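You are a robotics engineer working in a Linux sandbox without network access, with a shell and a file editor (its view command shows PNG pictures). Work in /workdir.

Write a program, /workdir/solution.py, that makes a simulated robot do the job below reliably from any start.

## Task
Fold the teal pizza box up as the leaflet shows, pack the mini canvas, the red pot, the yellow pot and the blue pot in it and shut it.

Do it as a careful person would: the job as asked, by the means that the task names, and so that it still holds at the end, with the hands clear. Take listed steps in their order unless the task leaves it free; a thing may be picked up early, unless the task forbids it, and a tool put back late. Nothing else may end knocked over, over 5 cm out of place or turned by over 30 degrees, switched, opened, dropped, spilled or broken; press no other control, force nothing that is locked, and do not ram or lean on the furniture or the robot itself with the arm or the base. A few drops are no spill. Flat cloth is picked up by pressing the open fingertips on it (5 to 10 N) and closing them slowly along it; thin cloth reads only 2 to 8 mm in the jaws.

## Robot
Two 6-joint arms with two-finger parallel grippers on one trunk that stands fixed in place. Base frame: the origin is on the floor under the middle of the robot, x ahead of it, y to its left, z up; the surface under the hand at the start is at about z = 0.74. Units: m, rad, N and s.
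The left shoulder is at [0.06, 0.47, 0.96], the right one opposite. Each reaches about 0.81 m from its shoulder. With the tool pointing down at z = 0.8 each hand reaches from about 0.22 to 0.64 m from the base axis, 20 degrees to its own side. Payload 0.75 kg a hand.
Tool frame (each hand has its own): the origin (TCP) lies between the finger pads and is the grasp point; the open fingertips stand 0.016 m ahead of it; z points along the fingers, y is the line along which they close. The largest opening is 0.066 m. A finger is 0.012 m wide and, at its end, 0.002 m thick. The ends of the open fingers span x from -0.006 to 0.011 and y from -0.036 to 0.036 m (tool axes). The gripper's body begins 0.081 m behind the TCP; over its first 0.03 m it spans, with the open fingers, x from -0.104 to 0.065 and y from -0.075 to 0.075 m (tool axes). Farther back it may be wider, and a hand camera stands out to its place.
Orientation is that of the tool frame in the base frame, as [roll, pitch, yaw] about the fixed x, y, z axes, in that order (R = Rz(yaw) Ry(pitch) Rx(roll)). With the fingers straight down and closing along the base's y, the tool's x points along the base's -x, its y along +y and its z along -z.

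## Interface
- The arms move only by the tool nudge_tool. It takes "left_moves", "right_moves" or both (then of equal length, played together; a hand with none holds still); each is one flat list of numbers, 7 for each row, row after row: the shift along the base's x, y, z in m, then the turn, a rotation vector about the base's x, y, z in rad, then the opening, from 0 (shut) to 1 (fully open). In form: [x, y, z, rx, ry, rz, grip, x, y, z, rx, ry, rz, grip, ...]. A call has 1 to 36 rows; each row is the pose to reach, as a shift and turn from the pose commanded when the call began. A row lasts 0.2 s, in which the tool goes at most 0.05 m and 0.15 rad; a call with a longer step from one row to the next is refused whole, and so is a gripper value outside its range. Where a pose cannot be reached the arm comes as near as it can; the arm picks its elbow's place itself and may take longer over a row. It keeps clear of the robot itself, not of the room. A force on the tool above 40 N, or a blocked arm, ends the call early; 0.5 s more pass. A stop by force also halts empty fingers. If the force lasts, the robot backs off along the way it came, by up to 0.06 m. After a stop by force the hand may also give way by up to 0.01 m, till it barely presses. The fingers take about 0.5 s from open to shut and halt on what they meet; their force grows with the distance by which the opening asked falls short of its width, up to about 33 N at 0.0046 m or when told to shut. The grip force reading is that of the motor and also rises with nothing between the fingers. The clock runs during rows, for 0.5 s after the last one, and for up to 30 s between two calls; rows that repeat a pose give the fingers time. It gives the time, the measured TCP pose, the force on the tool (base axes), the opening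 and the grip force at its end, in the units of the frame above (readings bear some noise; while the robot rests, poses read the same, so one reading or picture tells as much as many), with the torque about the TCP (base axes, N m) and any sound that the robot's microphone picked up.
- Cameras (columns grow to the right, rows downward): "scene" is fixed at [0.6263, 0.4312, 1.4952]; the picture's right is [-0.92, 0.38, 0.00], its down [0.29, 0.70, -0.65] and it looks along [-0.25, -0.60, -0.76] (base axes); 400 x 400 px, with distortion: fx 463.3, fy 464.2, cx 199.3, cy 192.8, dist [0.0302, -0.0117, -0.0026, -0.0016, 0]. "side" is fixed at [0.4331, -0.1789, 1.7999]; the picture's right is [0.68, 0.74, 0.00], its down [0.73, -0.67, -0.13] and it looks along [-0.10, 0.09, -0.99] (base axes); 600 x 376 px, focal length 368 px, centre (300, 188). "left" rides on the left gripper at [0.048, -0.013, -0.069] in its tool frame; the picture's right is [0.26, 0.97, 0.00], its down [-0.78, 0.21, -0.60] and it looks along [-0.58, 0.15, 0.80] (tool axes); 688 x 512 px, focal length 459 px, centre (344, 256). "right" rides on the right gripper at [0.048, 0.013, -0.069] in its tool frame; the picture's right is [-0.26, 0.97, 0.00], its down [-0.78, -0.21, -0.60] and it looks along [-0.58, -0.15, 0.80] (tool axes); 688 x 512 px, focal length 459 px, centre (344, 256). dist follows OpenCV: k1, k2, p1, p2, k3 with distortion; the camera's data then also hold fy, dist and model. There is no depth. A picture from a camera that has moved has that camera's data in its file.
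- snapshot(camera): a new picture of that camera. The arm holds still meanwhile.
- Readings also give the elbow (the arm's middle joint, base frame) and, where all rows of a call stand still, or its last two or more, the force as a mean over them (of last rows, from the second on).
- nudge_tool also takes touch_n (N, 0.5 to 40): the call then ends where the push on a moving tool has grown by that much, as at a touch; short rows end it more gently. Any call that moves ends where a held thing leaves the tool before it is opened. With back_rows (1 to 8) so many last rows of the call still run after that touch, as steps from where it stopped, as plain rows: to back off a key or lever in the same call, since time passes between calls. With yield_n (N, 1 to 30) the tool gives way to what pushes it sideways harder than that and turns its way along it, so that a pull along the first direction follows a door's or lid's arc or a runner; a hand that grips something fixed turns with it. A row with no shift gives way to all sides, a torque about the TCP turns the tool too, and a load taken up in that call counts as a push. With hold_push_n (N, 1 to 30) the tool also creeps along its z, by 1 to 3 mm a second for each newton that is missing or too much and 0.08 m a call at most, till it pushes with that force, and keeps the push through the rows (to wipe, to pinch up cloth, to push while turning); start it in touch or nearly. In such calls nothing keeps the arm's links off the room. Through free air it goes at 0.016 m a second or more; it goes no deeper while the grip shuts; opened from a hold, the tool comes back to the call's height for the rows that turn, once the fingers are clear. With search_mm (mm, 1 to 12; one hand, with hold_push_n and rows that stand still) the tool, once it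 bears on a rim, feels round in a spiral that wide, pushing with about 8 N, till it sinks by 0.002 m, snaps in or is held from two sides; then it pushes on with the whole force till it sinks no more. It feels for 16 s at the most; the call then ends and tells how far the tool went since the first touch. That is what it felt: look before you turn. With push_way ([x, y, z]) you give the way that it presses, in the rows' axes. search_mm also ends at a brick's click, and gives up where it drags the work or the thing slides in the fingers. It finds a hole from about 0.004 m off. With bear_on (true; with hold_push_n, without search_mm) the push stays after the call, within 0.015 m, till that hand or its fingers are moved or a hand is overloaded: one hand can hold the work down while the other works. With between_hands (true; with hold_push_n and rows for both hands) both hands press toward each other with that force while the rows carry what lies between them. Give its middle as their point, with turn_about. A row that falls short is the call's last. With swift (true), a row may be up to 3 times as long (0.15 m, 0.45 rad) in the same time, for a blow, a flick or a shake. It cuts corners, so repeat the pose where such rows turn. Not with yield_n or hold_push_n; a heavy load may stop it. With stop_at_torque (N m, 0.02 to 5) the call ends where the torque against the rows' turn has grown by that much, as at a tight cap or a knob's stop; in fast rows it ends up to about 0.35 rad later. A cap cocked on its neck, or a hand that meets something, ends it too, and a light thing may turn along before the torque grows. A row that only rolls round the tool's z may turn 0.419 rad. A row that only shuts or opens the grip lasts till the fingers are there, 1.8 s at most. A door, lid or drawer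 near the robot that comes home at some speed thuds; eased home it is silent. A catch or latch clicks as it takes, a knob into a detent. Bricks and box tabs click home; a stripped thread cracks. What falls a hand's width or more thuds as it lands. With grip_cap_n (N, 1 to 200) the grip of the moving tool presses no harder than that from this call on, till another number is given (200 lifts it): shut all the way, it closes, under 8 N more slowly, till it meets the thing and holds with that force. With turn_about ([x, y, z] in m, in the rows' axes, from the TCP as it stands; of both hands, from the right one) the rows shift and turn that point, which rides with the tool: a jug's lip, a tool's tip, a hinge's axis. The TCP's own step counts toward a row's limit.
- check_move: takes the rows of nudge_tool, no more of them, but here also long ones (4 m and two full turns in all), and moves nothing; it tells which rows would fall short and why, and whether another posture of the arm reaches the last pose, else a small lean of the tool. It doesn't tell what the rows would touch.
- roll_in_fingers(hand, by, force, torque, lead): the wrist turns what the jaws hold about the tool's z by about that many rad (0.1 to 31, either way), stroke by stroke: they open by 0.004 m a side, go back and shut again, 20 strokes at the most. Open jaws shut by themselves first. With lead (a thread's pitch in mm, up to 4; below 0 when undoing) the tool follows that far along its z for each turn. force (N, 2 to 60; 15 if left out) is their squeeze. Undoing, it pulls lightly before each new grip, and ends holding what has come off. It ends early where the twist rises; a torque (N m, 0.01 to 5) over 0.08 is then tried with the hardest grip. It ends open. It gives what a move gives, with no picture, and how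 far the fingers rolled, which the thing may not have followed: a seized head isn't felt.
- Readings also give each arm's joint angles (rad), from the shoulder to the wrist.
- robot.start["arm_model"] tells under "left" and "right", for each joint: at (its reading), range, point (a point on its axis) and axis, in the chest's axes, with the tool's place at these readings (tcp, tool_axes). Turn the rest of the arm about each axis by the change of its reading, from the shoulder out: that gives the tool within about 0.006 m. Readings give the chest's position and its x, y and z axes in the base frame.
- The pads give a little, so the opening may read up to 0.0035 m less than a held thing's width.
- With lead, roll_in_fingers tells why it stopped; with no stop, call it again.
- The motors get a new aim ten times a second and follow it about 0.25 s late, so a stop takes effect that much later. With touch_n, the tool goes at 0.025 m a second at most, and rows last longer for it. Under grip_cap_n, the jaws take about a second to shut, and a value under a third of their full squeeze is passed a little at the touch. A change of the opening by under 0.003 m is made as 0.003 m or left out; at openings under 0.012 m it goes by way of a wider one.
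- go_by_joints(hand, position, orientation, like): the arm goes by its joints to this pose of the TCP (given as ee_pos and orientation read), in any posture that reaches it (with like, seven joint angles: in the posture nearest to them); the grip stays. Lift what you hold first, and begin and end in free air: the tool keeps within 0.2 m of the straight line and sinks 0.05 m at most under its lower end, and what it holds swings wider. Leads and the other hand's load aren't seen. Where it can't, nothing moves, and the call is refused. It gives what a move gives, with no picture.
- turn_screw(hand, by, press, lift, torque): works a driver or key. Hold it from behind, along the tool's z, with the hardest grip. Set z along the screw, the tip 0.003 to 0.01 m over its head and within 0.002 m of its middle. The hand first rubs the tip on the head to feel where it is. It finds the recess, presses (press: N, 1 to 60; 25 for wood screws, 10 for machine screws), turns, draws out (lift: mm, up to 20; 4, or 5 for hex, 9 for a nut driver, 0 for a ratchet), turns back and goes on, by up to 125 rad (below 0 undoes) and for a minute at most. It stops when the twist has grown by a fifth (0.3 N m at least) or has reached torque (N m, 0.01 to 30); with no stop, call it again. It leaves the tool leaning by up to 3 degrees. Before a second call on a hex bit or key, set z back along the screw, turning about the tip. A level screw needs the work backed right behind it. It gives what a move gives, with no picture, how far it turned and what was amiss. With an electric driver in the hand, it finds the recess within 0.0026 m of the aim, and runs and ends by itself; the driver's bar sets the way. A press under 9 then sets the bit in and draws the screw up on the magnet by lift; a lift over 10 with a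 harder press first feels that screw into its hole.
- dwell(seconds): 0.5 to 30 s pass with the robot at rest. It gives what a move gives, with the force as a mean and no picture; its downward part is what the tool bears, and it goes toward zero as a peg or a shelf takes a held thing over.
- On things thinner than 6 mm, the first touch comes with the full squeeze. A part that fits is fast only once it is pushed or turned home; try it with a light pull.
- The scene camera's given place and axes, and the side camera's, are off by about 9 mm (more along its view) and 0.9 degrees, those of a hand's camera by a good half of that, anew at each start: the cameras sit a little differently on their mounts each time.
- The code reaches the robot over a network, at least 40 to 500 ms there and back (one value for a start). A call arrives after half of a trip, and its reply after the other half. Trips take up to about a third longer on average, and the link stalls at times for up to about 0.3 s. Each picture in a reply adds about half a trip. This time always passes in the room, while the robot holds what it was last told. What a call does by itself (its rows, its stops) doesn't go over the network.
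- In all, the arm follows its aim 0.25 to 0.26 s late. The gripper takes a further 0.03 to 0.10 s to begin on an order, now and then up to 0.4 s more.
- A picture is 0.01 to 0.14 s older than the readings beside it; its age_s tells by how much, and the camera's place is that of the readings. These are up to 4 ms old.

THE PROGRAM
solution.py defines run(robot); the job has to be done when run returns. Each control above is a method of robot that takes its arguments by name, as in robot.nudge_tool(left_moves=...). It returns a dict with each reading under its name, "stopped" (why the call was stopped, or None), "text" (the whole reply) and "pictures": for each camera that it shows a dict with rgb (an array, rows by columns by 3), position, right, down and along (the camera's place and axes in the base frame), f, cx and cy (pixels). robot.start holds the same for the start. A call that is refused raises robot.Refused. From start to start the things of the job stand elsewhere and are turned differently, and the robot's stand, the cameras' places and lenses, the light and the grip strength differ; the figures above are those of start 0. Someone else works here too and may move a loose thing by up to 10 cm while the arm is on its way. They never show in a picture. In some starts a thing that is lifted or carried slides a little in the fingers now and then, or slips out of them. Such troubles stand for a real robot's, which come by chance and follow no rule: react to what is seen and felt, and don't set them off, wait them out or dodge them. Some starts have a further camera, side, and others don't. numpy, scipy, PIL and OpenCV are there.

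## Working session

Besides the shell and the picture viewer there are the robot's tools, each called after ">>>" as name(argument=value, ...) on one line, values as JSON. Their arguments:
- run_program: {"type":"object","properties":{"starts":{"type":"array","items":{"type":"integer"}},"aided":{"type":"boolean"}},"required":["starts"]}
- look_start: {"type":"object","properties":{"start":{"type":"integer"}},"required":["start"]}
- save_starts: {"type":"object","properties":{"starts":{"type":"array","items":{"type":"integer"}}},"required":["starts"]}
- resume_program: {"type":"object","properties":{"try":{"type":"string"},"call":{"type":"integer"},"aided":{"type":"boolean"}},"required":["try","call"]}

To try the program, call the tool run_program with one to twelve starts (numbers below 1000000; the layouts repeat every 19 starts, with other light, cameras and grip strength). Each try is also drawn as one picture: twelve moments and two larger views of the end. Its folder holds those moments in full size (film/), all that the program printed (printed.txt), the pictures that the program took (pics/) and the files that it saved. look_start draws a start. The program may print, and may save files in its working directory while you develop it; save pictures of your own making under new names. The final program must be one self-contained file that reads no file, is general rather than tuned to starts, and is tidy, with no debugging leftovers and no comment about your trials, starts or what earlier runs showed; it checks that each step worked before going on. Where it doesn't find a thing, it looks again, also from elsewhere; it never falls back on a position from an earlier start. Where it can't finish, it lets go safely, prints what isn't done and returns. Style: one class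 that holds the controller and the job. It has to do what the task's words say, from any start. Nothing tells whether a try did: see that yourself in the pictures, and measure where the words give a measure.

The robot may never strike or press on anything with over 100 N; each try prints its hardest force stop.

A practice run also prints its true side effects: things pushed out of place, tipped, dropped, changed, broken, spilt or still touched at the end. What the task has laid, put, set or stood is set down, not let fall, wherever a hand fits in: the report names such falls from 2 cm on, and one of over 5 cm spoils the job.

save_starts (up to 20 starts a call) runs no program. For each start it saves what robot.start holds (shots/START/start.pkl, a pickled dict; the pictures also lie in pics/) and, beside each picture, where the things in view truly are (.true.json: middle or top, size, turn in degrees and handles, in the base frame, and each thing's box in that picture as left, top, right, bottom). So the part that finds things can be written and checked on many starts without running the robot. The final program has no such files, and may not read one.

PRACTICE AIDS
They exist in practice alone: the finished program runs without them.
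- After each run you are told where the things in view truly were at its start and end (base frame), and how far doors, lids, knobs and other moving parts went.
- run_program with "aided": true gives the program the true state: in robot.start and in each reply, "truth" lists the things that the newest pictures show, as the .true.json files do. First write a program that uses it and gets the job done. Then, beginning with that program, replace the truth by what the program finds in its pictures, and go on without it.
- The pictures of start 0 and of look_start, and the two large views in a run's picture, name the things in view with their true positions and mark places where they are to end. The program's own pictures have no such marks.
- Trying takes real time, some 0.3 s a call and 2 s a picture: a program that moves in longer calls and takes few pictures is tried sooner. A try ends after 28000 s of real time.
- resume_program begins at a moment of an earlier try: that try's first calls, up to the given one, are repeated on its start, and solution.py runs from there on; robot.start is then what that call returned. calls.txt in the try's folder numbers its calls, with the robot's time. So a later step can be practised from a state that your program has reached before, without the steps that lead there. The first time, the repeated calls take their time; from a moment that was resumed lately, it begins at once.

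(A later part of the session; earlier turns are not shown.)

```bash
cd /workdir && sed -n 1760,2110p job.py
```

```text
            self.move('left', aim(-87.5, 22, 0), wait=2)
            self.move('left', aim(-87.5, 18, 0, 10), aim(-87.5, 14, 0, 16), aim(-87.5, 11, 0, 16),
                      step=4, wait=2, grip_cap_n=14)
            if self.width('left') < 9.6:
                break
            self.move('left', aim(-87.5, 14, 0), aim(-87.5, 14, 20), aim(-87.5, 25, 20))
        self.move('left', aim(-87.5, 12, 0), aim(-87.5, 12, 30), wait=2)
        self.move('left', aim(-87.5, 75, 30))
        self.release('right')
        self.move('right', self.at((0, 170, 110), tool(-90, 30, 90)))
        self.move('left', aim(-85.5, 75, 0), aim(-85.5, 62, 0), wait=1)
        self.settle('left')
        self.move('left', aim(-85.5, 54, 0, 3), aim(-85.5, 54, 0, 20), step=4, wait=3)
        self.move('left', aim(-85.5, 56, 0), aim(-85.5, 100, 0))
        self.disturb(3, 1)
        if 'click' not in self.sounds:
            raise Setback('the tabs have not clicked')
        self.suspicions = []
        self.expect({'front wall': 89.5, 'wall top': 89, 'inner wall': 90.5}, 1)
        self.expect({f'{side} {part}': 89.5 for side in SIDE for part in ('side', 'front ear')}, 1)

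    def fold_front_wall(self):
        self.inspect(('right', 40, 0, -120, 140), ('left', 20, -120, 140, 150))
        if self.angle('front wall') < 30:
            self.raise_front_wall()
            self.inspect(('right', 0, 0, -120, 160), ('left', 0, -120, 150, 150))
        if self.angle('front wall') < 30:
            raise Setback('the front wall has not come up')
        self.park('left')
        self.hold('right', 0, 55, tool(-90, 30, 90))
        if self.angle('front wall') < 80:
            self.curl_front_wall()
        else:
            self.glide('left', self.front_grip(50, lift=75))
            self.move('left', self.front_grip(50))
        self.latch_front_wall()

    def front_grip(self, opening, push=0, lift=0):
        """The aim at which the left hand holds the box by its front wall."""
        return self.at((self.front_x, -88, 22 + lift), tool(180), opening, force=-push * Z)

    def grab_front(self, x=0):
        self.front_x = x
        self.glide('left', self.front_grip(40, lift=75))
        self.move('left', self.front_grip(40))
        self.settle('left')
        self.clamp('left', self.front_grip(0), 'front wall', 9, 22)
        self.arms['left'].busy = True
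        self.carry_box(self.box_place())

    def tipped(self):
        """How far the left hand has tipped the box up."""
        return np.degrees(np.arcsin(self.frame[2, 1]))

    def lead_box(self, level, tilt):
        """Take it that the left hand brings the box to a level pose, tipped up over its front edge."""
        frame = level @ about(FRONT_EDGE, X, tilt)
        pose = frame @ np.linalg.inv(self.frame) @ box_pose(self.mean)
        self.frame = frame
        self.mean[BOX] = *pose[:3, 3], np.degrees(np.arcsin(pose[2, 1])), 0, bearing(pose[:3, 0]) % 360
        self.assume(LEVEL, self.mean[LEVEL] if tilt else (TABLE, 0, 0), (4, 2.5, 1) if tilt else (0.3, 0.1, 0.1))
        self.arms['left'].unload = Aim(level @ np.linalg.inv(frame) @ self.front_grip(0).pose)
        return self.front_grip(0, 8)

    def carry_box(self, place, tilt=0):
        """Slide the box to a place by its front wall and tip it up so far."""
        tipped = self.tipped()
        start = self.frame @ about(FRONT_EDGE, X, -tipped)
        aims = [self.lead_box(between(start, laid(place), part), tipped + part * (tilt - tipped))
                for part in (0.25, 0.5, 0.75, 1)]
        self.move('left', *(Aim(aim.pose) for aim in aims), aims[-1], step=12, turn=4)
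        self.disturb(4, 1.5 + length(difference(start, laid(place))[0]) / 25)
        if self.width('left') < 5:
            raise Setback('the front wall has slipped from the jaws')

    def drop_front(self):
        self.move('left', self.front_grip(0), self.front_grip(28), wait=1)
        self.arms['left'].unload = None
        self.release('left')

    def fold_back_ears(self):
        """The left hand holds the front wall off its middle, to leave room for the right one."""
        for _ in range(3):
            self.inspect(('right', 0, 90, -120, 150), ('left', 0, -80, 130, 130))
            ears = [name for name in ('right back ear', 'left back ear') if self.angle(name) < 83]
            if not ears:
                return
            self.grab_front(-28)
            for name in ears:
                self.fold_ear('right', name, (10, 5, 0))
            self.drop_front()
        raise Setback('a back ear does not stay in')

    def lid_angle(self):
        """How far the lid has come up from the table; 180 is shut."""
        return self.angle('back wall') + self.angle('lid')

    def watch_lid(self):
        """Look at the lid from above, while the left hand holds the box."""
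        self.park('right')
        self.slacken(LID_CREASES, 4)
        target = self.on_panel('lid', shift(250 * Y), {})[:3, 3]
        self.track_box(self.view('scene'), self.peer('right', target, self.box_place()[2] - 150, 170))

    def take_panel(self, name, grip):
        """Bring the right jaws over a panel's edge and shut them on it."""
        aim = Aim(self.on_panel(name, grip, {}), OPEN)
        self.glide('right', aim._replace(pose=aim.pose @ shift(-BACK_OFF * Z)))
        self.move('right', aim)
        self.settle('right')
        self.clamp('right', aim, name, 3, 25)

    def swing(self, name, grip, crease, top, rest):
        """With a panel in the right jaws, turn a crease far over, let it take a set and let go."""
        def arc(start, end):
            angles = np.linspace(start, end, int(abs(end - start) / 8) + 2)
            return [Aim(self.on_panel(name, grip, {crease: angle})) for angle in angles]

        self.move('right', *arc(self.angle(crease), top), turn=8)
        self.pause(7)
        held = self.width('right') > 0.9
        self.move('right', *arc(top, rest + 8), turn=8)
        self.move('right', Aim(self.goal('right'), 34), wait=1)
        self.move('right', Aim(self.goal('right') @ shift(-BACK_OFF * Z)))
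        self.expect({crease: rest}, 5 if held else 25)
        if not held:
            raise Setback(f'the {name} has slipped from the jaws')

    def take_box(self):
        if not self.arms['left'].busy:
            self.inspect(('right', 0, 90, -120, 170), ('left', 0, -80, 130, 130))
            self.grab_front()

    def raise_lid(self):
        """Tip the box up to get hold of the flap, and swing the back wall and the lid upright."""
        self.take_box()
        self.carry_box(FOR_LID)
        self.carry_box(FOR_LID, np.clip(34 - self.angle('back wall'), 0, 34))
        self.expect({'back wall': self.angle('back wall') - 2, 'lid': -1}, 2)
        self.watch_lid()
        self.take_panel('flap', FLAP_GRIP)
        ways, tipped, angle = {'left': [], 'right': []}, self.tipped(), self.angle('back wall')
        for part in np.linspace(0, 1, 7)[1:]:
            ways['left'].append(self.lead_box(laid(FOR_LID), tipped * (1 - part)))
            self.mean[CREASE['back wall']] = angle + (50 - angle) * part
            ways['right'].append(Aim(self.on_panel('flap', FLAP_GRIP, {})))
        self.move_both(ways, step=15, turn=4)
        self.swing('flap', FLAP_GRIP, 'back wall', 100, 38)
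        self.expect({'lid': 0, 'flap': 0}, 4)
        self.watch_lid()
        if self.lid_angle() < 20:
            raise Setback('the lid does not stay up')

    def fold_wings(self):
        """Clamp each wing slantwise from the lid's free end, so that the hand can swing it far over."""
        self.take_box()
        self.carry_box(FOR_LID, np.clip(53 - self.lid_angle(), 0, 30))
        for _ in range(3):
            self.watch_lid()
            wings = [name for name in ('right wing', 'left wing') if self.angle(name) < 80]
            if not wings:
                return
            for name in wings:
                x = PANELS[name].outward[0]
                grip = jaws((x * (WING_HINGE + 24), 271, 0), -heading(90 - 32 * x), -x * Z)
                self.take_panel(name, grip)
                self.swing(name, grip, name, 152, 86)
                self.expect({'flap': -19}, 8)
        raise Setback('a wing does not stay up')

    def fold_flap(self):
        self.take_box()
        self.carry_box(FOR_LID)
        for _ in range(3):
            self.watch_lid()
            if self.angle('flap') > 50:
                return
            self.take_panel('flap', FLAP_GRIP)
            self.swing('flap', FLAP_GRIP, 'flap', 120, 70)
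        raise Setback('the flap does not stay up')

    # --------------------------------------------------------------------------- packing

    def packed(self, name, pose):
        """Whether a thing lies in the box, clear of where the wings and the flap will go."""
        return abs(carry(np.linalg.inv(box_pose(self.mean)) @ pose, THINGS[name].points)[:, :2]).max() < 76

    def berths(self, name):
        """The free places for a thing in the box; its own is the best."""
        box, turn = box_pose(self.mean), self.box_place()[2]
        for offset in product(range(-96, 97, 8), repeat=2):
            pose = box @ shift((*np.add(BERTHS[name], offset), 2 * HALF_CARD))
            points = carry(pose, THINGS[name].points)
            if self.packed(name, pose @ shift(np.sign([*BERTHS[name], 0]) * 4)) and gap(points, self.obstacles) > 6:
                for hand, look in product(SIDE, (90, 105)):
                    yield Target(6 * length(offset), hand, pose[:3, 3], turn - SIDE[hand] * look)

    def watch_box(self):
        self.disturb(3, 1)
        self.inspect(('left', 0, 0, 90, 110))

    def pack(self, name):
        if self.arms['left'].busy or length((self.box_place() - FOR_PACKING)[:2]) > 40:
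            self.take_box()
            self.carry_box(FOR_PACKING)
            self.drop_front()
            self.inspect(('right', 0, 120, -120, 190), ('left', 0, -40, 130, 150))
        self.watch_box()
        if not self.bring(name, self.packed, self.berths, self.watch_box):
            raise Setback(f'the {name} is not in the box')

    def lid_finger(self, angle, push=0, room=0):
        """The aim at which a right finger bears on the outside of the lid, with the lid so far up."""
        reach = np.interp(angle, (20, 45, 70, 90, 110, 130), (162, 158, 150, 130, 100, 85))
        lean = np.interp(angle, (45, 70, 90, 110, 130), (58, 50, 38, 30, 25))
        wall = about(END_HINGE * Y + HALF_CARD * Z, X, min(angle, 90))
        lid = wall @ about((END_HINGE + WALL) * Y + HALF_CARD * Z, X, max(angle - 90, 0))
        point = carry(lid, (0, END_HINGE + WALL + reach, HALF_CARD - 2 - room))
        return self.finger_at(point, tool(180, lean, 90), -Y, np.interp(angle, (95, 130), (OPEN, 0)),
                              force=push * lid[:3, 2])

    def flap_finger(self, y, height, lean=44, push=0, press=0):
        """The aim at which the shut left fingers point at the flap from the front."""
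        return self.at((0, y, height), tool(180, lean, 270), 0, force=(0, push, -press))

    def bring_lid_over(self):
        """Push the lid over with the right hand while the left fingers lie on the front wall."""
        ajar = self.lid_angle() > 100
        self.park('right')
        self.glide('left', self.flap_finger(-135, 80, 56))
        self.move('left', self.flap_finger(-73, 61, 56), self.flap_finger(-73, 52, 56, press=7), step=10)
        self.arms['left'].busy, self.suspicions = True, LID_STATES
        if ajar:
            self.glide('right', self.lid_finger(130, room=60))
        else:
            self.glide('right', self.finger_at((0, 331, 202), tool(180, 45, 90), -Y, OPEN))
            self.move('right', self.finger_at((0, 356, 97), tool(180, 58, 90), -Y, OPEN), self.lid_finger(20))
            self.move('right', *(self.lid_finger(angle, 1) for angle in (45, 70, 90, 110)), step=12)
        self.move('right', self.lid_finger(130, 1), self.lid_finger(148, 2), step=12)
        self.move('left', self.flap_finger(-75, 57, 56), self.flap_finger(-122, 76, 56), step=15)

    def lid_is_propped(self):
        """Whether the flap stands on the front wall and keeps the lid from going down."""
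        return carry(np.linalg.inv(self.frame), self.tip('right')[:3, 3])[2] > 69

    def tuck_flap(self):
        """Push the flap in by its edge, and let it slide down the finger into the box."""
        for y, height, angle, push in ((-108, 82, 156, 2), (-91, 80, 156, 2), (-65, 58, 157, 2), (-70, 58, 168, 3),
                                       (-80, 58, 175, 5)):
            self.move_both({'left': [self.flap_finger(y, height, push=1)], 'right': [self.lid_finger(angle, push)]},
                           step=6)
        for y in (-70, -60, -50):
            if self.lid_is_propped():
                self.move('left', self.flap_finger(y, 58, push=2), step=5, wait=2)
        propped = self.lid_is_propped()
        self.move('left', self.flap_finger(-110, 64), self.flap_finger(-140, 90), step=10)
        self.arms['left'].busy = False
        if propped:
            raise Setback('the flap has not gone in')

    def shut(self):
        self.slacken(LID_CREASES, 4)
        self.inspect(('right', 0, 90, -120, 170), ('left', 0, -80, 130, 130))
        if self.lid_angle() < 100:
            self.grab_front()
            self.carry_box(FOR_LID)
            self.drop_front()
            self.inspect(('right', 0, 150, -120, 200), ('left', 0, -60, 130, 140))
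        if self.lid_angle() < 165:
            self.bring_lid_over()
            self.tuck_flap()
        else:
            self.park('left')
            self.glide('right', self.lid_finger(165, room=50))
        self.suspicions = LID_STATES
        self.move('right', self.lid_finger(180, 10), step=5, wait=2)
        self.pause(7)
        self.move('right', self.lid_finger(180, room=2), self.lid_finger(180, room=60), step=10)
        self.expect({'back wall': 89, 'lid': 92, 'flap': 86}, 3)
        self.disturb(8, 3)
        self.inspect(('right', 0, 0, -120, 180), ('left', 0, -40, 110, 150))
        if self.lid_angle() < 172:
            raise Setback('the lid is not shut')

    # --------------------------------------------------------------------------- the job

    def let_go(self):
        """Set down what the hands hold, open them and take them away."""
        for hand in sorted(SIDE, key=lambda hand: self.arms[hand].busy):
            arm = self.arms[hand]
            moves = [lambda: self.move(hand, arm.unload, step=12)] if arm.unload else []
            moves += [lambda: self.move(hand, Aim(self.tip(hand), min(self.width(hand) + 16, OPEN)), wait=2),
                      lambda: self.move(hand, Aim(self.goal(hand) @ shift(-45 * Z)), step=15),
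                      lambda: self.park(hand)]
            for move in moves:
                with suppress(Setback):
                    move()
            arm.busy, arm.unload = False, None
        self.assume(LEVEL, (TABLE, 0, 0), (0.3, 0.1, 0.1))

    def steps(self):
        yield 'finding the blank', self.find_blank
        for hand in ('right', 'left'):
            yield f'sighting the {hand} arm', partial(self.calibrate, hand)
        yield 'finding the things', self.find_things
        yield 'making room', self.clear_workplace
        yield 'raising the sides', self.fold_sides
        yield 'turning the front ears in', self.fold_front_ears
        yield 'locking the front wall', self.fold_front_wall
        yield 'turning the back ears in', self.fold_back_ears
        yield 'raising the lid', self.raise_lid
        yield 'folding the wings', self.fold_wings
        yield 'folding the flap', self.fold_flap
        for name in THINGS:
            yield f'packing the {name}', partial(self.pack, name)
        yield 'shutting the box', self.shut

    def attempt(self, step):
        """Do a step; after a setback let go and try again. Gives the last setback if it fails."""
        for _ in range(4):
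            try:
                return step()
            except Setback as setback:
                trouble = setback
                self.let_go()
                self.disturb(8, 4)
                self.slacken([name for name in CREASE if abs(self.angle(name)) > 10], 3)
        return trouble

    def run(self):
        steps = list(self.steps())
        for done, (title, step) in enumerate(steps):
            trouble = self.attempt(step)
            if trouble:
                print(f'Stopped at {title}: {trouble}. Not done: {", ".join(name for name, _ in steps[done:])}.')
                return
        for hand in SIDE:
            with suppress(Setback):
                self.park(hand)
        print('The box is folded, packed and shut.')


def run(robot):
    PizzaBoxJob(robot).run()
```

```bash
cd /workdir && python - <<'E'
p='src/b_ctrl.py'; s=open(p).read(); open(p,'w').write(s.rstrip('\n')+'\n')
p='src/c_see.py'; s=open(p).read(); open(p,'w').write(s.rstrip('\n')+'\n\n')
E
sh mk.sh; awk 'length>120' job.py | wc -l; python -m pyflakes job.py 2>&1 | head; grep -n -B2 "^    # ------" job.py | grep -v '^--' | cut -c1-60 | head -40; python -c "import job"; cp -r src v/src_089; cp full.py solution.py
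```

```text
0
python3.13: No module named pyflakes
515-        self.obstacles = self.walls = np.zeros((0, 3))
516-
517:    # --------------------------------------------------
736-        return None
737-
738:    # --------------------------------------------------
1020-        return score, shift(points[tuple(cell)]) @ spin
1021-
1022:    # -------------------------------------------------
1153-        raise Setback(f'the {name} is not to be seen fr
1154-
1155:    # -------------------------------------------------
1336-            raise Setback('a thing stays in the way of 
1337-
1338:    # -------------------------------------------------
1408-        raise Setback('the blank does not slide into pl
1409-
1410:    # -------------------------------------------------
1939-        raise Setback('the flap does not stay up')
1940-
1941:    # -------------------------------------------------
2042-            raise Setback('the lid is not shut')
2043-
2044:    # -------------------------------------------------
```

>>> run_program(starts=[1000,178,179,180,181,182,183,184,185,186,187,188], aided=true)

```text
start 1000: the program ran to its end; ended at 1640 s after 907 calls; force stops 1, the hardest at 40 N; side effects: none; picture: runs/089_start1000/film.png
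truly, at the start (base frame, m): teal pizza box middle [0.329, -0.249, 0.741], turned 99.0 degrees; mini canvas middle [0.581, 0.079, 0.749], turned -49.0 degrees; teal pizza box inside top [0.327, -0.25, 0.743], turned 99.0 degrees; red pot middle [0.379, -0.024, 0.75], turned -110.0 degrees; yellow pot middle [0.585, -0.019, 0.75], turned 31.0 degrees; blue pot middle [0.485, -0.026, 0.75], turned 149.0 degrees; teal pizza box front wall middle [0.444, -0.231, 0.741], turned to -0.0 degrees (shut 90.0, open 0.0); teal pizza box wall top middle [0.473, -0.226, 0.741], turned to -0.0 degrees (shut 90.0, open 0.0); teal pizza box inner wall middle [0.501, -0.221, 0.741], turned to 0.0 degrees (shut 90.0, open 0.0); teal pizza box right front ear middle [0.427, -0.12, 0.741], turned to -0.0 degrees (shut 90.0, open 0.0); teal pizza box left front ear middle [0.463, -0.341, 0.741], turned to -0.0 degrees (shut 90.0, open 0.0); teal pizza box right side middle [0.311, -0.139, 0.741], turned to 0.0 degrees (shut 90.0, open 0.0); teal pizza box left side middle [0.347, -0.36, 0.741], turned to 0.0 degrees (shut 90.0, open 0.0); teal pizza box back wall middle [0.213, -0.268, 0.741], turned to -0.0 degrees (shut 90.0, open 0.0); teal pizza box right back ear middle [0.195, -0.158, 0.741], turned to 0.0 degrees (shut 90.0, open 0.0); teal pizza box left back ear middle [0.231, -0.379, 0.741], turned to 0.0 degrees (shut 90.0, open 0.0)
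truly, at the end (base frame, m): teal pizza box middle [0.388, -0.015, 0.741], turned 164.0 degrees; mini canvas middle [0.352, -0.037, 0.752], turned 166.0 degrees; teal pizza box inside top [0.388, -0.017, 0.743], turned 164.0 degrees; red pot middle [0.415, -0.058, 0.753], turned -143.0 degrees; yellow pot middle [0.43, 0.014, 0.753], turned -31.0 degrees; blue pot middle [0.367, 0.036, 0.753], turned 93.0 degrees; teal pizza box back wall middle [0.364, -0.104, 0.767], turned to 87.7 degrees (shut 90.0, open 0.0); teal pizza box right front ear middle [0.357, 0.085, 0.767], turned to 89.6 degrees (shut 90.0, open 0.0); teal pizza box wall top middle [0.412, 0.07, 0.793], turned to 85.2 degrees (shut 90.0, open 0.0); teal pizza box left back ear middle [0.421, -0.116, 0.767], turned to 89.6 degrees (shut 90.0, open 0.0); teal pizza box front wall middle [0.413, 0.073, 0.767], turned to 89.5 degrees (shut 90.0, open 0.0); teal pizza box inner wall middle [0.411, 0.066, 0.768], turned to 93.9 degrees (shut 90.0, open 0.0); teal pizza box lid flap middle [0.41, 0.062, 0.765], turned to 85.2 degrees (shut 90.0, open 0.0); teal pizza box lid middle [0.386, -0.022, 0.789], turned to 94.5 degrees (shut 90.0, open 0.0); teal pizza box right side middle [0.305, 0.008, 0.767], turned to 89.6 degrees (shut 90.0, open 0.0); teal pizza box left front ear middle [0.467, 0.055, 0.767], turned to 89.6 degrees (shut 90.0, open 0.0)
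truly, parts that move: teal pizza box front wall turns from 90 (shut) to 0 (open) degrees: -0 at the start, -0.1 to 90.6 on the way, 89.5 at the end; teal pizza box wall top turns from 90 (shut) to 0 (open) degrees: -0 at the start, -0.5 to 98.2 on the way, 85.2 at the end; teal pizza box inner wall turns from 90 (shut) to 0 (open) degrees: 0 at the start, 0 to 109.6 on the way, 93.9 at the end; teal pizza box right front ear turns from 90 (shut) to 0 (open) degrees: -0 at the start, -37.6 to 149.6 on the way, 89.6 at the end; teal pizza box left front ear turns from 90 (shut) to 0 (open) degrees: -0 at the start, -26.1 to 148.3 on the way, 89.6 at the end; teal pizza box right side turns from 90 (shut) to 0 (open) degrees: 0 at the start, 0 to 150.8 on the way, 89.6 at the end; teal pizza box left side turns from 90 (shut) to 0 (open) degrees: 0 at the start, -0.1 to 147.4 on the way, 89.6 at the end; teal pizza box back wall turns from 90 (shut) to 0 (open) degrees: -0 at the start, -2.5 to 90.5 on the way, 87.7 at the end
['5:379:stopped in row 1 (right hand): the force on the to'] | 388,-15,164 Rs=90 Rfe=90 Rbe=90 Lbe=90 fw=90 top=85 iw=94 bw=88 lid=94 flap=85

start 178: the program ran to its end; ended at 1624 s after 785 calls; force stops 0; side effects: none; picture: runs/089_start178/film.png
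truly, at the start (base frame, m): teal pizza box middle [0.433, -0.26, 0.741], turned 114.0 degrees; mini canvas middle [0.663, 0.163, 0.749], turned -10.0 degrees; teal pizza box inside top [0.431, -0.261, 0.743], turned 114.0 degrees; red pot middle [0.46, -0.037, 0.75], turned -37.0 degrees; yellow pot middle [0.548, -0.028, 0.75], turned 134.0 degrees; blue pot middle [0.361, -0.034, 0.75], turned -38.0 degrees; teal pizza box left side middle [0.478, -0.363, 0.741], turned to 0.0 degrees (shut 90.0, open 0.0); leaflet middle [0.506, -0.542, 0.873], turned -141.0 degrees; teal pizza box left back ear middle [0.371, -0.41, 0.741], turned to 0.0 degrees (shut 90.0, open 0.0); teal pizza box left front ear middle [0.585, -0.316, 0.741], turned to -0.0 degrees (shut 90.0, open 0.0); teal pizza box back wall middle [0.326, -0.307, 0.741], turned to -0.0 degrees (shut 90.0, open 0.0); teal pizza box front wall middle [0.541, -0.214, 0.741], turned to -0.0 degrees (shut 90.0, open 0.0); teal pizza box wall top middle [0.567, -0.202, 0.741], turned to -0.0 degrees (shut 90.0, open 0.0); teal pizza box inner wall middle [0.593, -0.191, 0.741], turned to 0.0 degrees (shut 90.0, open 0.0); teal pizza box right side middle [0.388, -0.158, 0.741], turned to 0.0 degrees (shut 90.0, open 0.0); teal pizza box left lid wing middle [0.261, -0.447, 0.741], turned to 0.0 degrees (shut 90.0, open 0.0)
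truly, at the end (base frame, m): teal pizza box middle [0.39, -0.008, 0.741], turned 165.0 degrees; mini canvas middle [0.353, -0.026, 0.752], turned -16.0 degrees; teal pizza box inside top [0.389, -0.009, 0.743], turned 165.0 degrees; red pot middle [0.414, -0.047, 0.753], turned -90.0 degrees; yellow pot middle [0.433, 0.021, 0.753], turned 69.0 degrees; blue pot middle [0.368, 0.046, 0.753], turned -85.0 degrees; teal pizza box back wall middle [0.365, -0.097, 0.767], turned to 87.7 degrees (shut 90.0, open 0.0); teal pizza box right front ear middle [0.358, 0.093, 0.767], turned to 89.6 degrees (shut 90.0, open 0.0); teal pizza box wall top middle [0.414, 0.078, 0.793], turned to 87.3 degrees (shut 90.0, open 0.0); teal pizza box right back ear middle [0.31, -0.078, 0.767], turned to 89.5 degrees (shut 90.0, open 0.0); teal pizza box left back ear middle [0.422, -0.108, 0.767], turned to 89.5 degrees (shut 90.0, open 0.0); teal pizza box front wall middle [0.414, 0.081, 0.767], turned to 89.4 degrees (shut 90.0, open 0.0); teal pizza box inner wall middle [0.412, 0.074, 0.768], turned to 91.9 degrees (shut 90.0, open 0.0); teal pizza box lid flap middle [0.411, 0.07, 0.765], turned to 85.3 degrees (shut 90.0, open 0.0); teal pizza box lid middle [0.388, -0.014, 0.789], turned to 94.5 degrees (shut 90.0, open 0.0); teal pizza box right side middle [0.306, 0.015, 0.767], turned to 89.7 degrees (shut 90.0, open 0.0)
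truly, parts that move: teal pizza box left side turns from 90 (shut) to 0 (open) degrees: 0 at the start, 0 to 146.4 on the way, 89.6 at the end; teal pizza box left back ear turns from 90 (shut) to 0 (open) degrees: 0 at the start, -23.8 to 148.5 on the way, 89.5 at the end; teal pizza box left front ear turns from 90 (shut) to 0 (open) degrees: -0 at the start, -23.5 to 147.4 on the way, 89.6 at the end; teal pizza box back wall turns from 90 (shut) to 0 (open) degrees: -0 at the start, -0.8 to 90.5 on the way, 87.7 at the end; teal pizza box front wall turns from 90 (shut) to 0 (open) degrees: -0 at the start, -0.2 to 90.6 on the way, 89.4 at the end; teal pizza box wall top turns from 90 (shut) to 0 (open) degrees: -0 at the start, -0.6 to 98.3 on the way, 87.3 at the end; teal pizza box inner wall turns from 90 (shut) to 0 (open) degrees: 0 at the start, 0 to 108.3 on the way, 91.9 at the end; teal pizza box right side turns from 90 (shut) to 0 (open) degrees: 0 at the start, -0.1 to 151.3 on the way, 89.7 at the end
[] | 390,-8,165 Rs=90 Rfe=90 Rbe=90 Lbe=90 fw=89 top=87 iw=92 bw=88 lid=94 flap=85

start 179: the program ran to its end; ended at 1306 s after 706 calls; force stops 0; side effects: none; picture: runs/089_start179/film.png
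truly, at the start (base frame, m): teal pizza box middle [0.284, -0.119, 0.741], turned 160.0 degrees; mini canvas middle [0.531, 0.021, 0.749], turned 134.0 degrees; teal pizza box inside top [0.284, -0.121, 0.743], turned 160.0 degrees; red pot middle [0.41, 0.12, 0.75], turned 120.0 degrees; yellow pot middle [0.505, -0.145, 0.75], turned -156.0 degrees; blue pot middle [0.622, 0.143, 0.75], turned 11.0 degrees; teal pizza box left back ear middle [0.351, -0.266, 0.741], turned to 0.0 degrees (shut 90.0, open 0.0); teal pizza box left side middle [0.39, -0.156, 0.741], turned to 0.0 degrees (shut 90.0, open 0.0); teal pizza box back wall middle [0.245, -0.229, 0.741], turned to -0.0 degrees (shut 90.0, open 0.0); teal pizza box left lid wing middle [0.303, -0.372, 0.741], turned to 0.0 degrees (shut 90.0, open 0.0); teal pizza box lid middle [0.208, -0.335, 0.741], turned to 0.0 degrees (shut 90.0, open 0.0); teal pizza box left front ear middle [0.429, -0.046, 0.741], turned to -0.0 degrees (shut 90.0, open 0.0); teal pizza box front wall middle [0.324, -0.008, 0.741], turned to -0.0 degrees (shut 90.0, open 0.0); teal pizza box right side middle [0.179, -0.081, 0.741], turned to 0.0 degrees (shut 90.0, open 0.0); teal pizza box wall top middle [0.333, 0.019, 0.741], turned to -0.0 degrees (shut 90.0, open 0.0); leaflet middle [0.605, -0.434, 0.873], turned -143.0 degrees
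truly, at the end (base frame, m): teal pizza box middle [0.384, -0.007, 0.741], turned 165.0 degrees; mini canvas middle [0.352, -0.03, 0.752], turned 164.0 degrees; teal pizza box inside top [0.383, -0.008, 0.743], turned 165.0 degrees; red pot middle [0.413, -0.04, 0.753], turned 62.0 degrees; yellow pot middle [0.428, 0.021, 0.753], turned -78.0 degrees; blue pot middle [0.359, 0.045, 0.753], turned -64.0 degrees; teal pizza box right front ear middle [0.351, 0.093, 0.767], turned to 89.6 degrees (shut 90.0, open 0.0); teal pizza box back wall middle [0.36, -0.096, 0.767], turned to 87.8 degrees (shut 90.0, open 0.0); teal pizza box wall top middle [0.406, 0.079, 0.793], turned to 89.9 degrees (shut 90.0, open 0.0); teal pizza box left back ear middle [0.417, -0.107, 0.767], turned to 89.5 degrees (shut 90.0, open 0.0); teal pizza box front wall middle [0.407, 0.082, 0.767], turned to 89.4 degrees (shut 90.0, open 0.0); teal pizza box inner wall middle [0.405, 0.075, 0.767], turned to 89.3 degrees (shut 90.0, open 0.0); teal pizza box lid flap middle [0.404, 0.071, 0.765], turned to 85.4 degrees (shut 90.0, open 0.0); teal pizza box lid middle [0.382, -0.013, 0.789], turned to 94.4 degrees (shut 90.0, open 0.0); teal pizza box right side middle [0.3, 0.015, 0.767], turned to 89.6 degrees (shut 90.0, open 0.0); teal pizza box right lid wing middle [0.303, 0.01, 0.769], turned to 88.0 degrees (shut 90.0, open 0.0)
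truly, parts that move: teal pizza box left back ear turns from 90 (shut) to 0 (open) degrees: 0 at the start, -33.4 to 148.3 on the way, 89.5 at the end; teal pizza box left side turns from 90 (shut) to 0 (open) degrees: 0 at the start, 0 to 149.7 on the way, 89.7 at the end; teal pizza box back wall turns from 90 (shut) to 0 (open) degrees: -0 at the start, -1.2 to 90.5 on the way, 87.8 at the end; teal pizza box left lid wing turns from 90 (shut) to 0 (open) degrees: 0 at the start, 0 to 145.2 on the way, 88 at the end; teal pizza box lid turns from 90 (shut) to 0 (open) degrees: 0 at the start, -8.1 to 94.5 on the way, 94.4 at the end; teal pizza box left front ear turns from 90 (shut) to 0 (open) degrees: -0 at the start, -32.9 to 149.8 on the way, 89.6 at the end; teal pizza box front wall turns from 90 (shut) to 0 (open) degrees: -0 at the start, -0.1 to 90.6 on the way, 89.4 at the end; teal pizza box right side turns from 90 (shut) to 0 (open) degrees: 0 at the start, 0 to 155.7 on the way, 89.6 at the end
[] | 384,-7,165 Rs=90 Rfe=90 Rbe=90 Lbe=90 fw=89 top=90 iw=89 bw=88 lid=94 flap=85

start 180: the program ran to its end; ended at 1237 s after 684 calls; force stops 1, the hardest at 45 N; side effects: none; picture: runs/089_start180/film.png
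truly, at the start (base frame, m): teal pizza box middle [0.418, -0.09, 0.741], turned -170.0 degrees; mini canvas middle [0.349, 0.244, 0.749], turned 107.0 degrees; teal pizza box inside top [0.418, -0.092, 0.743], turned -170.0 degrees; red pot middle [0.358, 0.36, 0.75], turned 20.0 degrees; yellow pot middle [0.541, 0.223, 0.75], turned 100.0 degrees; blue pot middle [0.253, 0.263, 0.75], turned -166.0 degrees; teal pizza box right front ear middle [0.288, 0.007, 0.741], turned to -0.0 degrees (shut 90.0, open 0.0); teal pizza box right side middle [0.307, -0.109, 0.741], turned to 0.0 degrees (shut 90.0, open 0.0); teal pizza box front wall middle [0.398, 0.025, 0.741], turned to -0.0 degrees (shut 90.0, open 0.0); teal pizza box wall top middle [0.393, 0.054, 0.741], turned to -0.0 degrees (shut 90.0, open 0.0); teal pizza box inner wall middle [0.389, 0.082, 0.741], turned to 0.0 degrees (shut 90.0, open 0.0); teal pizza box left front ear middle [0.509, 0.044, 0.741], turned to -0.0 degrees (shut 90.0, open 0.0); teal pizza box right back ear middle [0.327, -0.224, 0.741], turned to 0.0 degrees (shut 90.0, open 0.0); teal pizza box left side middle [0.528, -0.072, 0.741], turned to 0.0 degrees (shut 90.0, open 0.0); teal pizza box back wall middle [0.438, -0.206, 0.741], turned to -0.0 degrees (shut 90.0, open 0.0); teal pizza box left back ear middle [0.548, -0.187, 0.741], turned to 0.0 degrees (shut 90.0, open 0.0)
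truly, at the end (base frame, m): teal pizza box middle [0.387, -0.012, 0.741], turned 165.0 degrees; mini canvas middle [0.352, -0.033, 0.752], turned -16.0 degrees; teal pizza box inside top [0.386, -0.014, 0.743], turned 165.0 degrees; red pot middle [0.412, -0.055, 0.753], turned -50.0 degrees; yellow pot middle [0.428, 0.016, 0.753], turned 21.0 degrees; blue pot middle [0.364, 0.037, 0.753], turned 135.0 degrees; teal pizza box back wall middle [0.362, -0.102, 0.767], turned to 87.7 degrees (shut 90.0, open 0.0); teal pizza box right front ear middle [0.355, 0.088, 0.767], turned to 89.6 degrees (shut 90.0, open 0.0); teal pizza box wall top middle [0.41, 0.073, 0.793], turned to 86.3 degrees (shut 90.0, open 0.0); teal pizza box right back ear middle [0.307, -0.082, 0.767], turned to 89.5 degrees (shut 90.0, open 0.0); teal pizza box left back ear middle [0.419, -0.113, 0.767], turned to 89.5 degrees (shut 90.0, open 0.0); teal pizza box front wall middle [0.411, 0.076, 0.767], turned to 89.4 degrees (shut 90.0, open 0.0); teal pizza box inner wall middle [0.409, 0.069, 0.768], turned to 92.9 degrees (shut 90.0, open 0.0); teal pizza box lid flap middle [0.408, 0.065, 0.765], turned to 85.2 degrees (shut 90.0, open 0.0); teal pizza box lid middle [0.385, -0.019, 0.789], turned to 94.5 degrees (shut 90.0, open 0.0); teal pizza box right side middle [0.303, 0.011, 0.767], turned to 89.8 degrees (shut 90.0, open 0.0)
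truly, parts that move: teal pizza box right front ear turns from 90 (shut) to 0 (open) degrees: -0 at the start, -31.3 to 149.5 on the way, 89.6 at the end; teal pizza box right side turns from 90 (shut) to 0 (open) degrees: 0 at the start, 0 to 149.2 on the way, 89.8 at the end; teal pizza box front wall turns from 90 (shut) to 0 (open) degrees: -0 at the start, -0.1 to 90.6 on the way, 89.4 at the end; teal pizza box wall top turns from 90 (shut) to 0 (open) degrees: -0 at the start, -0.5 to 98.3 on the way, 86.3 at the end; teal pizza box inner wall turns from 90 (shut) to 0 (open) degrees: 0 at the start, 0 to 109.9 on the way, 92.9 at the end; teal pizza box left front ear turns from 90 (shut) to 0 (open) degrees: -0 at the start, -28.7 to 149.3 on the way, 89.6 at the end; teal pizza box right back ear turns from 90 (shut) to 0 (open) degrees: 0 at the start, -31.8 to 149.9 on the way, 89.5 at the end; teal pizza box left side turns from 90 (shut) to 0 (open) degrees: 0 at the start, 0 to 148.6 on the way, 89.7 at the end
['5:126:stopped in row 1 (right hand): the force on the to'] | 387,-12,165 Rs=90 Rfe=90 Rbe=90 Lbe=90 fw=89 top=86 iw=93 bw=88 lid=94 flap=85

start 181: the program ran to its end; ended at 1476 s after 782 calls; force stops 0; side effects: none; picture: runs/089_start181/film.png
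truly, at the start (base frame, m): teal pizza box middle [0.311, -0.148, 0.741], turned 113.0 degrees; mini canvas middle [0.627, 0.188, 0.749], turned -86.0 degrees; teal pizza box inside top [0.31, -0.149, 0.743], turned 113.0 degrees; red pot middle [0.498, 0.257, 0.75], turned -38.0 degrees; yellow pot middle [0.311, 0.074, 0.75], turned 130.0 degrees; blue pot middle [0.467, 0.076, 0.75], turned -54.0 degrees; teal pizza box front wall middle [0.419, -0.102, 0.741], turned to -0.0 degrees (shut 90.0, open 0.0); teal pizza box right side middle [0.267, -0.045, 0.741], turned to 0.0 degrees (shut 90.0, open 0.0); teal pizza box right front ear middle [0.375, 0.001, 0.741], turned to -0.0 degrees (shut 90.0, open 0.0); teal pizza box wall top middle [0.446, -0.091, 0.741], turned to -0.0 degrees (shut 90.0, open 0.0); teal pizza box inner wall middle [0.472, -0.079, 0.741], turned to 0.0 degrees (shut 90.0, open 0.0); teal pizza box left side middle [0.355, -0.251, 0.741], turned to 0.0 degrees (shut 90.0, open 0.0); teal pizza box left front ear middle [0.463, -0.205, 0.741], turned to -0.0 degrees (shut 90.0, open 0.0); teal pizza box back wall middle [0.203, -0.194, 0.741], turned to -0.0 degrees (shut 90.0, open 0.0); teal pizza box right back ear middle [0.16, -0.091, 0.741], turned to 0.0 degrees (shut 90.0, open 0.0); teal pizza box left back ear middle [0.248, -0.297, 0.741], turned to 0.0 degrees (shut 90.0, open 0.0)
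truly, at the end (base frame, m): teal pizza box middle [0.393, -0.014, 0.741], turned 164.0 degrees; mini canvas middle [0.357, -0.029, 0.752], turned 164.0 degrees; teal pizza box inside top [0.392, -0.016, 0.743], turned 164.0 degrees; yellow pot middle [0.433, 0.014, 0.753], turned 81.0 degrees; blue pot middle [0.37, 0.041, 0.753], turned -146.0 degrees; teal pizza box right front ear middle [0.363, 0.087, 0.767], turned to 89.6 degrees (shut 90.0, open 0.0); teal pizza box back wall middle [0.367, -0.103, 0.767], turned to 87.6 degrees (shut 90.0, open 0.0); teal pizza box wall top middle [0.418, 0.071, 0.793], turned to 89.5 degrees (shut 90.0, open 0.0); teal pizza box right back ear middle [0.312, -0.083, 0.767], turned to 89.5 degrees (shut 90.0, open 0.0); teal pizza box left back ear middle [0.424, -0.115, 0.767], turned to 89.5 degrees (shut 90.0, open 0.0); teal pizza box front wall middle [0.419, 0.074, 0.767], turned to 89.4 degrees (shut 90.0, open 0.0); teal pizza box inner wall middle [0.417, 0.067, 0.767], turned to 89.7 degrees (shut 90.0, open 0.0); teal pizza box lid flap middle [0.415, 0.063, 0.765], turned to 85.2 degrees (shut 90.0, open 0.0); teal pizza box lid middle [0.391, -0.021, 0.789], turned to 94.5 degrees (shut 90.0, open 0.0); teal pizza box right side middle [0.31, 0.01, 0.767], turned to 89.6 degrees (shut 90.0, open 0.0); teal pizza box left front ear middle [0.473, 0.054, 0.767], turned to 89.6 degrees (shut 90.0, open 0.0)
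truly, parts that move: teal pizza box front wall turns from 90 (shut) to 0 (open) degrees: -0 at the start, -0.1 to 90.6 on the way, 89.4 at the end; teal pizza box right side turns from 90 (shut) to 0 (open) degrees: 0 at the start, 0 to 158.7 on the way, 89.6 at the end; teal pizza box right front ear turns from 90 (shut) to 0 (open) degrees: -0 at the start, -65.6 to 150.2 on the way, 89.6 at the end; teal pizza box wall top turns from 90 (shut) to 0 (open) degrees: -0 at the start, -0.5 to 98.4 on the way, 89.5 at the end; teal pizza box inner wall turns from 90 (shut) to 0 (open) degrees: 0 at the start, 0 to 107.5 on the way, 89.7 at the end; teal pizza box left side turns from 90 (shut) to 0 (open) degrees: 0 at the start, -0.1 to 147.8 on the way, 89.6 at the end; teal pizza box left front ear turns from 90 (shut) to 0 (open) degrees: -0 at the start, -27.4 to 151.2 on the way, 89.6 at the end; teal pizza box back wall turns from 90 (shut) to 0 (open) degrees: -0 at the start, -3.8 to 90.5 on the way, 87.6 at the end
[] | 393,-14,164 Rs=90 Rfe=90 Rbe=90 Lbe=90 fw=89 top=90 iw=90 bw=88 lid=94 flap=85

start 182: the program ran to its end; ended at 1373 s after 700 calls; force stops 0; side effects: none; picture: runs/089_start182/film.png
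truly, at the start (base frame, m): teal pizza box middle [0.366, -0.043, 0.741], turned -147.0 degrees; mini canvas middle [0.396, 0.239, 0.749], turned 176.0 degrees; teal pizza box inside top [0.367, -0.044, 0.743], turned -147.0 degrees; red pot middle [0.303, 0.223, 0.75], turned 72.0 degrees; yellow pot middle [0.517, 0.323, 0.75], turned 91.0 degrees; blue pot middle [0.569, 0.21, 0.75], turned 164.0 degrees; teal pizza box front wall middle [0.302, 0.055, 0.741], turned to -0.0 degrees (shut 90.0, open 0.0); teal pizza box left front ear middle [0.396, 0.117, 0.741], turned to -0.0 degrees (shut 90.0, open 0.0); teal pizza box right front ear middle [0.208, -0.005, 0.741], turned to -0.0 degrees (shut 90.0, open 0.0); teal pizza box wall top middle [0.286, 0.08, 0.741], turned to -0.0 degrees (shut 90.0, open 0.0); teal pizza box right side middle [0.272, -0.104, 0.741], turned to 0.0 degrees (shut 90.0, open 0.0); teal pizza box inner wall middle [0.271, 0.104, 0.741], turned to 0.0 degrees (shut 90.0, open 0.0); teal pizza box left side middle [0.46, 0.018, 0.741], turned to 0.0 degrees (shut 90.0, open 0.0); teal pizza box back wall middle [0.43, -0.141, 0.741], turned to -0.0 degrees (shut 90.0, open 0.0); teal pizza box right back ear middle [0.336, -0.202, 0.741], turned to 0.0 degrees (shut 90.0, open 0.0); teal pizza box left back ear middle [0.524, -0.08, 0.741], turned to 0.0 degrees (shut 90.0, open 0.0)
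truly, at the end (base frame, m): teal pizza box middle [0.386, -0.009, 0.741], turned 165.0 degrees; mini canvas middle [0.351, -0.03, 0.752], turned 166.0 degrees; teal pizza box inside top [0.386, -0.011, 0.743], turned 165.0 degrees; red pot middle [0.411, -0.051, 0.753], turned 27.0 degrees; yellow pot middle [0.426, 0.02, 0.753], turned 3.0 degrees; blue pot middle [0.362, 0.041, 0.753], turned 85.0 degrees; teal pizza box right front ear middle [0.354, 0.091, 0.767], turned to 89.6 degrees (shut 90.0, open 0.0); teal pizza box back wall middle [0.362, -0.098, 0.767], turned to 87.6 degrees (shut 90.0, open 0.0); teal pizza box wall top middle [0.409, 0.076, 0.793], turned to 89.6 degrees (shut 90.0, open 0.0); teal pizza box right back ear middle [0.307, -0.079, 0.767], turned to 89.5 degrees (shut 90.0, open 0.0); teal pizza box left back ear middle [0.419, -0.11, 0.767], turned to 89.5 degrees (shut 90.0, open 0.0); teal pizza box front wall middle [0.41, 0.08, 0.767], turned to 89.4 degrees (shut 90.0, open 0.0); teal pizza box inner wall middle [0.408, 0.073, 0.767], turned to 89.6 degrees (shut 90.0, open 0.0); teal pizza box lid flap middle [0.407, 0.068, 0.765], turned to 85.2 degrees (shut 90.0, open 0.0); teal pizza box lid middle [0.384, -0.016, 0.789], turned to 94.5 degrees (shut 90.0, open 0.0); teal pizza box right side middle [0.302, 0.014, 0.767], turned to 89.7 degrees (shut 90.0, open 0.0)
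truly, parts that move: teal pizza box front wall turns from 90 (shut) to 0 (open) degrees: -0 at the start, -0.1 to 90.6 on the way, 89.4 at the end; teal pizza box left front ear turns from 90 (shut) to 0 (open) degrees: -0 at the start, -26.4 to 149.8 on the way, 89.6 at the end; teal pizza box right front ear turns from 90 (shut) to 0 (open) degrees: -0 at the start, -50.4 to 149.8 on the way, 89.6 at the end; teal pizza box wall top turns from 90 (shut) to 0 (open) degrees: -0 at the start, -0.5 to 98.3 on the way, 89.6 at the end; teal pizza box right side turns from 90 (shut) to 0 (open) degrees: 0 at the start, -0.1 to 154.2 on the way, 89.7 at the end; teal pizza box inner wall turns from 90 (shut) to 0 (open) degrees: 0 at the start, 0 to 108.7 on the way, 89.6 at the end; teal pizza box left side turns from 90 (shut) to 0 (open) degrees: 0 at the start, 0 to 147.5 on the way, 89.6 at the end; teal pizza box back wall turns from 90 (shut) to 0 (open) degrees: -0 at the start, -0.8 to 90.5 on the way, 87.6 at the end
[] | 386,-9,165 Rs=90 Rfe=90 Rbe=90 Lbe=90 fw=89 top=90 iw=90 bw=88 lid=94 flap=85

start 183: the program ran to its end; ended at 1465 s after 780 calls; force stops 0; side effects: none; picture: runs/089_start183/film.png
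truly, at the start (base frame, m): teal pizza box middle [0.329, -0.249, 0.741], turned 99.0 degrees; mini canvas middle [0.581, 0.079, 0.749], turned -49.0 degrees; teal pizza box inside top [0.327, -0.25, 0.743], turned 99.0 degrees; red pot middle [0.379, -0.024, 0.75], turned -110.0 degrees; yellow pot middle [0.585, -0.019, 0.75], turned 31.0 degrees; blue pot middle [0.485, -0.026, 0.75], turned 149.0 degrees; teal pizza box right side middle [0.311, -0.139, 0.741], turned to 0.0 degrees (shut 90.0, open 0.0); teal pizza box front wall middle [0.444, -0.231, 0.741], turned to -0.0 degrees (shut 90.0, open 0.0); teal pizza box right front ear middle [0.427, -0.12, 0.741], turned to -0.0 degrees (shut 90.0, open 0.0); teal pizza box wall top middle [0.473, -0.226, 0.741], turned to -0.0 degrees (shut 90.0, open 0.0); teal pizza box inner wall middle [0.501, -0.221, 0.741], turned to 0.0 degrees (shut 90.0, open 0.0); teal pizza box left side middle [0.347, -0.36, 0.741], turned to 0.0 degrees (shut 90.0, open 0.0); teal pizza box back wall middle [0.213, -0.268, 0.741], turned to -0.0 degrees (shut 90.0, open 0.0); teal pizza box right back ear middle [0.195, -0.157, 0.741], turned to 0.0 degrees (shut 90.0, open 0.0); teal pizza box left front ear middle [0.463, -0.341, 0.741], turned to -0.0 degrees (shut 90.0, open 0.0); teal pizza box left back ear middle [0.231, -0.379, 0.741], turned to 0.0 degrees (shut 90.0, open 0.0)
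truly, at the end (base frame, m): teal pizza box middle [0.39, -0.011, 0.741], turned 164.0 degrees; mini canvas middle [0.356, -0.031, 0.752], turned 165.0 degrees; teal pizza box inside top [0.389, -0.013, 0.743], turned 164.0 degrees; red pot middle [0.418, -0.053, 0.753], turned -158.0 degrees; yellow pot middle [0.433, 0.02, 0.753], turned -31.0 degrees; blue pot middle [0.366, 0.03, 0.753], turned 93.0 degrees; teal pizza box right front ear middle [0.358, 0.089, 0.767], turned to 89.6 degrees (shut 90.0, open 0.0); teal pizza box back wall middle [0.365, -0.1, 0.767], turned to 87.9 degrees (shut 90.0, open 0.0); teal pizza box wall top middle [0.413, 0.074, 0.793], turned to 85.4 degrees (shut 90.0, open 0.0); teal pizza box front wall middle [0.414, 0.077, 0.767], turned to 89.5 degrees (shut 90.0, open 0.0); teal pizza box inner wall middle [0.412, 0.07, 0.768], turned to 93.7 degrees (shut 90.0, open 0.0); teal pizza box lid flap middle [0.411, 0.066, 0.765], turned to 85.6 degrees (shut 90.0, open 0.0); teal pizza box lid middle [0.388, -0.018, 0.789], turned to 94.2 degrees (shut 90.0, open 0.0); teal pizza box right side middle [0.306, 0.012, 0.767], turned to 90.0 degrees (shut 90.0, open 0.0); teal pizza box left front ear middle [0.469, 0.059, 0.767], turned to 89.6 degrees (shut 90.0, open 0.0); teal pizza box left lid wing middle [0.468, -0.037, 0.769], turned to 88.0 degrees (shut 90.0, open 0.0)
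truly, parts that move: teal pizza box right side turns from 90 (shut) to 0 (open) degrees: 0 at the start, -0.1 to 152 on the way, 90 at the end; teal pizza box front wall turns from 90 (shut) to 0 (open) degrees: -0 at the start, -0.1 to 90.5 on the way, 89.5 at the end; teal pizza box right front ear turns from 90 (shut) to 0 (open) degrees: -0 at the start, -42.3 to 149.8 on the way, 89.6 at the end; teal pizza box wall top turns from 90 (shut) to 0 (open) degrees: -0 at the start, -0.4 to 98.2 on the way, 85.4 at the end; teal pizza box inner wall turns from 90 (shut) to 0 (open) degrees: 0 at the start, 0 to 110 on the way, 93.7 at the end; teal pizza box left side turns from 90 (shut) to 0 (open) degrees: 0 at the start, 0 to 148.6 on the way, 89.6 at the end; teal pizza box back wall turns from 90 (shut) to 0 (open) degrees: -0 at the start, -1.1 to 90.5 on the way, 87.9 at the end; teal pizza box right back ear turns from 90 (shut) to 0 (open) degrees: 0 at the start, -42.7 to 149.7 on the way, 89.5 at the end
[] | 390,-11,164 Rs=90 Rfe=90 Rbe=90 Lbe=90 fw=90 top=85 iw=94 bw=88 lid=94 flap=86

start 184: the program ran to its end; ended at 1523 s after 805 calls; force stops 1, the hardest at 43 N; side effects: none; picture: runs/089_start184/film.png
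truly, at the start (base frame, m): teal pizza box middle [0.341, -0.256, 0.741], turned 145.0 degrees; mini canvas middle [0.643, 0.084, 0.749], turned 134.0 degrees; teal pizza box inside top [0.34, -0.257, 0.743], turned 145.0 degrees; red pot middle [0.5, 0.175, 0.75], turned -83.0 degrees; yellow pot middle [0.508, -0.071, 0.75], turned 121.0 degrees; blue pot middle [0.55, 0.0, 0.75], turned 14.0 degrees; teal pizza box left side middle [0.433, -0.32, 0.741], turned to 0.0 degrees (shut 90.0, open 0.0); leaflet middle [0.585, -0.426, 0.873], turned -133.0 degrees; teal pizza box left front ear middle [0.5, -0.223, 0.741], turned to -0.0 degrees (shut 90.0, open 0.0); teal pizza box front wall middle [0.408, -0.159, 0.741], turned to -0.0 degrees (shut 90.0, open 0.0); teal pizza box wall top middle [0.424, -0.136, 0.741], turned to -0.0 degrees (shut 90.0, open 0.0); teal pizza box inner wall middle [0.44, -0.112, 0.741], turned to 0.0 degrees (shut 90.0, open 0.0); teal pizza box left back ear middle [0.366, -0.415, 0.741], turned to 0.0 degrees (shut 90.0, open 0.0); teal pizza box back wall middle [0.274, -0.352, 0.741], turned to -0.0 degrees (shut 90.0, open 0.0); teal pizza box right side middle [0.249, -0.192, 0.741], turned to 0.0 degrees (shut 90.0, open 0.0); teal pizza box right front ear middle [0.316, -0.095, 0.741], turned to -0.0 degrees (shut 90.0, open 0.0)
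truly, at the end (base frame, m): teal pizza box middle [0.393, -0.011, 0.741], turned 165.0 degrees; mini canvas middle [0.358, -0.032, 0.752], turned -16.0 degrees; teal pizza box inside top [0.392, -0.013, 0.743], turned 165.0 degrees; red pot middle [0.417, -0.053, 0.753], turned -163.0 degrees; yellow pot middle [0.437, 0.016, 0.753], turned 154.0 degrees; blue pot middle [0.367, 0.032, 0.753], turned -46.0 degrees; teal pizza box back wall middle [0.369, -0.101, 0.767], turned to 87.6 degrees (shut 90.0, open 0.0); teal pizza box right front ear middle [0.36, 0.089, 0.767], turned to 89.6 degrees (shut 90.0, open 0.0); teal pizza box right back ear middle [0.314, -0.082, 0.767], turned to 89.5 degrees (shut 90.0, open 0.0); teal pizza box wall top middle [0.416, 0.074, 0.793], turned to 89.7 degrees (shut 90.0, open 0.0); teal pizza box left back ear middle [0.426, -0.112, 0.767], turned to 89.5 degrees (shut 90.0, open 0.0); teal pizza box front wall middle [0.417, 0.077, 0.767], turned to 89.4 degrees (shut 90.0, open 0.0); teal pizza box inner wall middle [0.415, 0.071, 0.767], turned to 89.5 degrees (shut 90.0, open 0.0); teal pizza box lid flap middle [0.414, 0.066, 0.765], turned to 85.2 degrees (shut 90.0, open 0.0); teal pizza box lid middle [0.391, -0.018, 0.789], turned to 94.5 degrees (shut 90.0, open 0.0); teal pizza box right side middle [0.309, 0.011, 0.767], turned to 89.9 degrees (shut 90.0, open 0.0)
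truly, parts that move: teal pizza box left side turns from 90 (shut) to 0 (open) degrees: 0 at the start, 0 to 148.3 on the way, 89.6 at the end; teal pizza box left front ear turns from 90 (shut) to 0 (open) degrees: -0 at the start, -27.9 to 148.7 on the way, 89.6 at the end; teal pizza box front wall turns from 90 (shut) to 0 (open) degrees: -0 at the start, -0.1 to 90.6 on the way, 89.4 at the end; teal pizza box wall top turns from 90 (shut) to 0 (open) degrees: -0 at the start, -0.5 to 98.3 on the way, 89.7 at the end; teal pizza box inner wall turns from 90 (shut) to 0 (open) degrees: 0 at the start, 0 to 109.7 on the way, 89.5 at the end; teal pizza box left back ear turns from 90 (shut) to 0 (open) degrees: 0 at the start, -28.2 to 148.5 on the way, 89.5 at the end; teal pizza box back wall turns from 90 (shut) to 0 (open) degrees: -0 at the start, -1.5 to 90.5 on the way, 87.6 at the end; teal pizza box right side turns from 90 (shut) to 0 (open) degrees: 0 at the start, 0 to 149.4 on the way, 89.9 at the end
['5:211:stopped in row 1 (right hand): the force on the to', '13:662:the red pot is not in the jaws'] | 393,-11,165 Rs=90 Rfe=90 Rbe=90 Lbe=90 fw=89 top=90 iw=90 bw=88 lid=94 flap=85

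start 185: the program ran to its end; ended at 1338 s after 712 calls; force stops 0; side effects: none; picture: runs/089_start185/film.png
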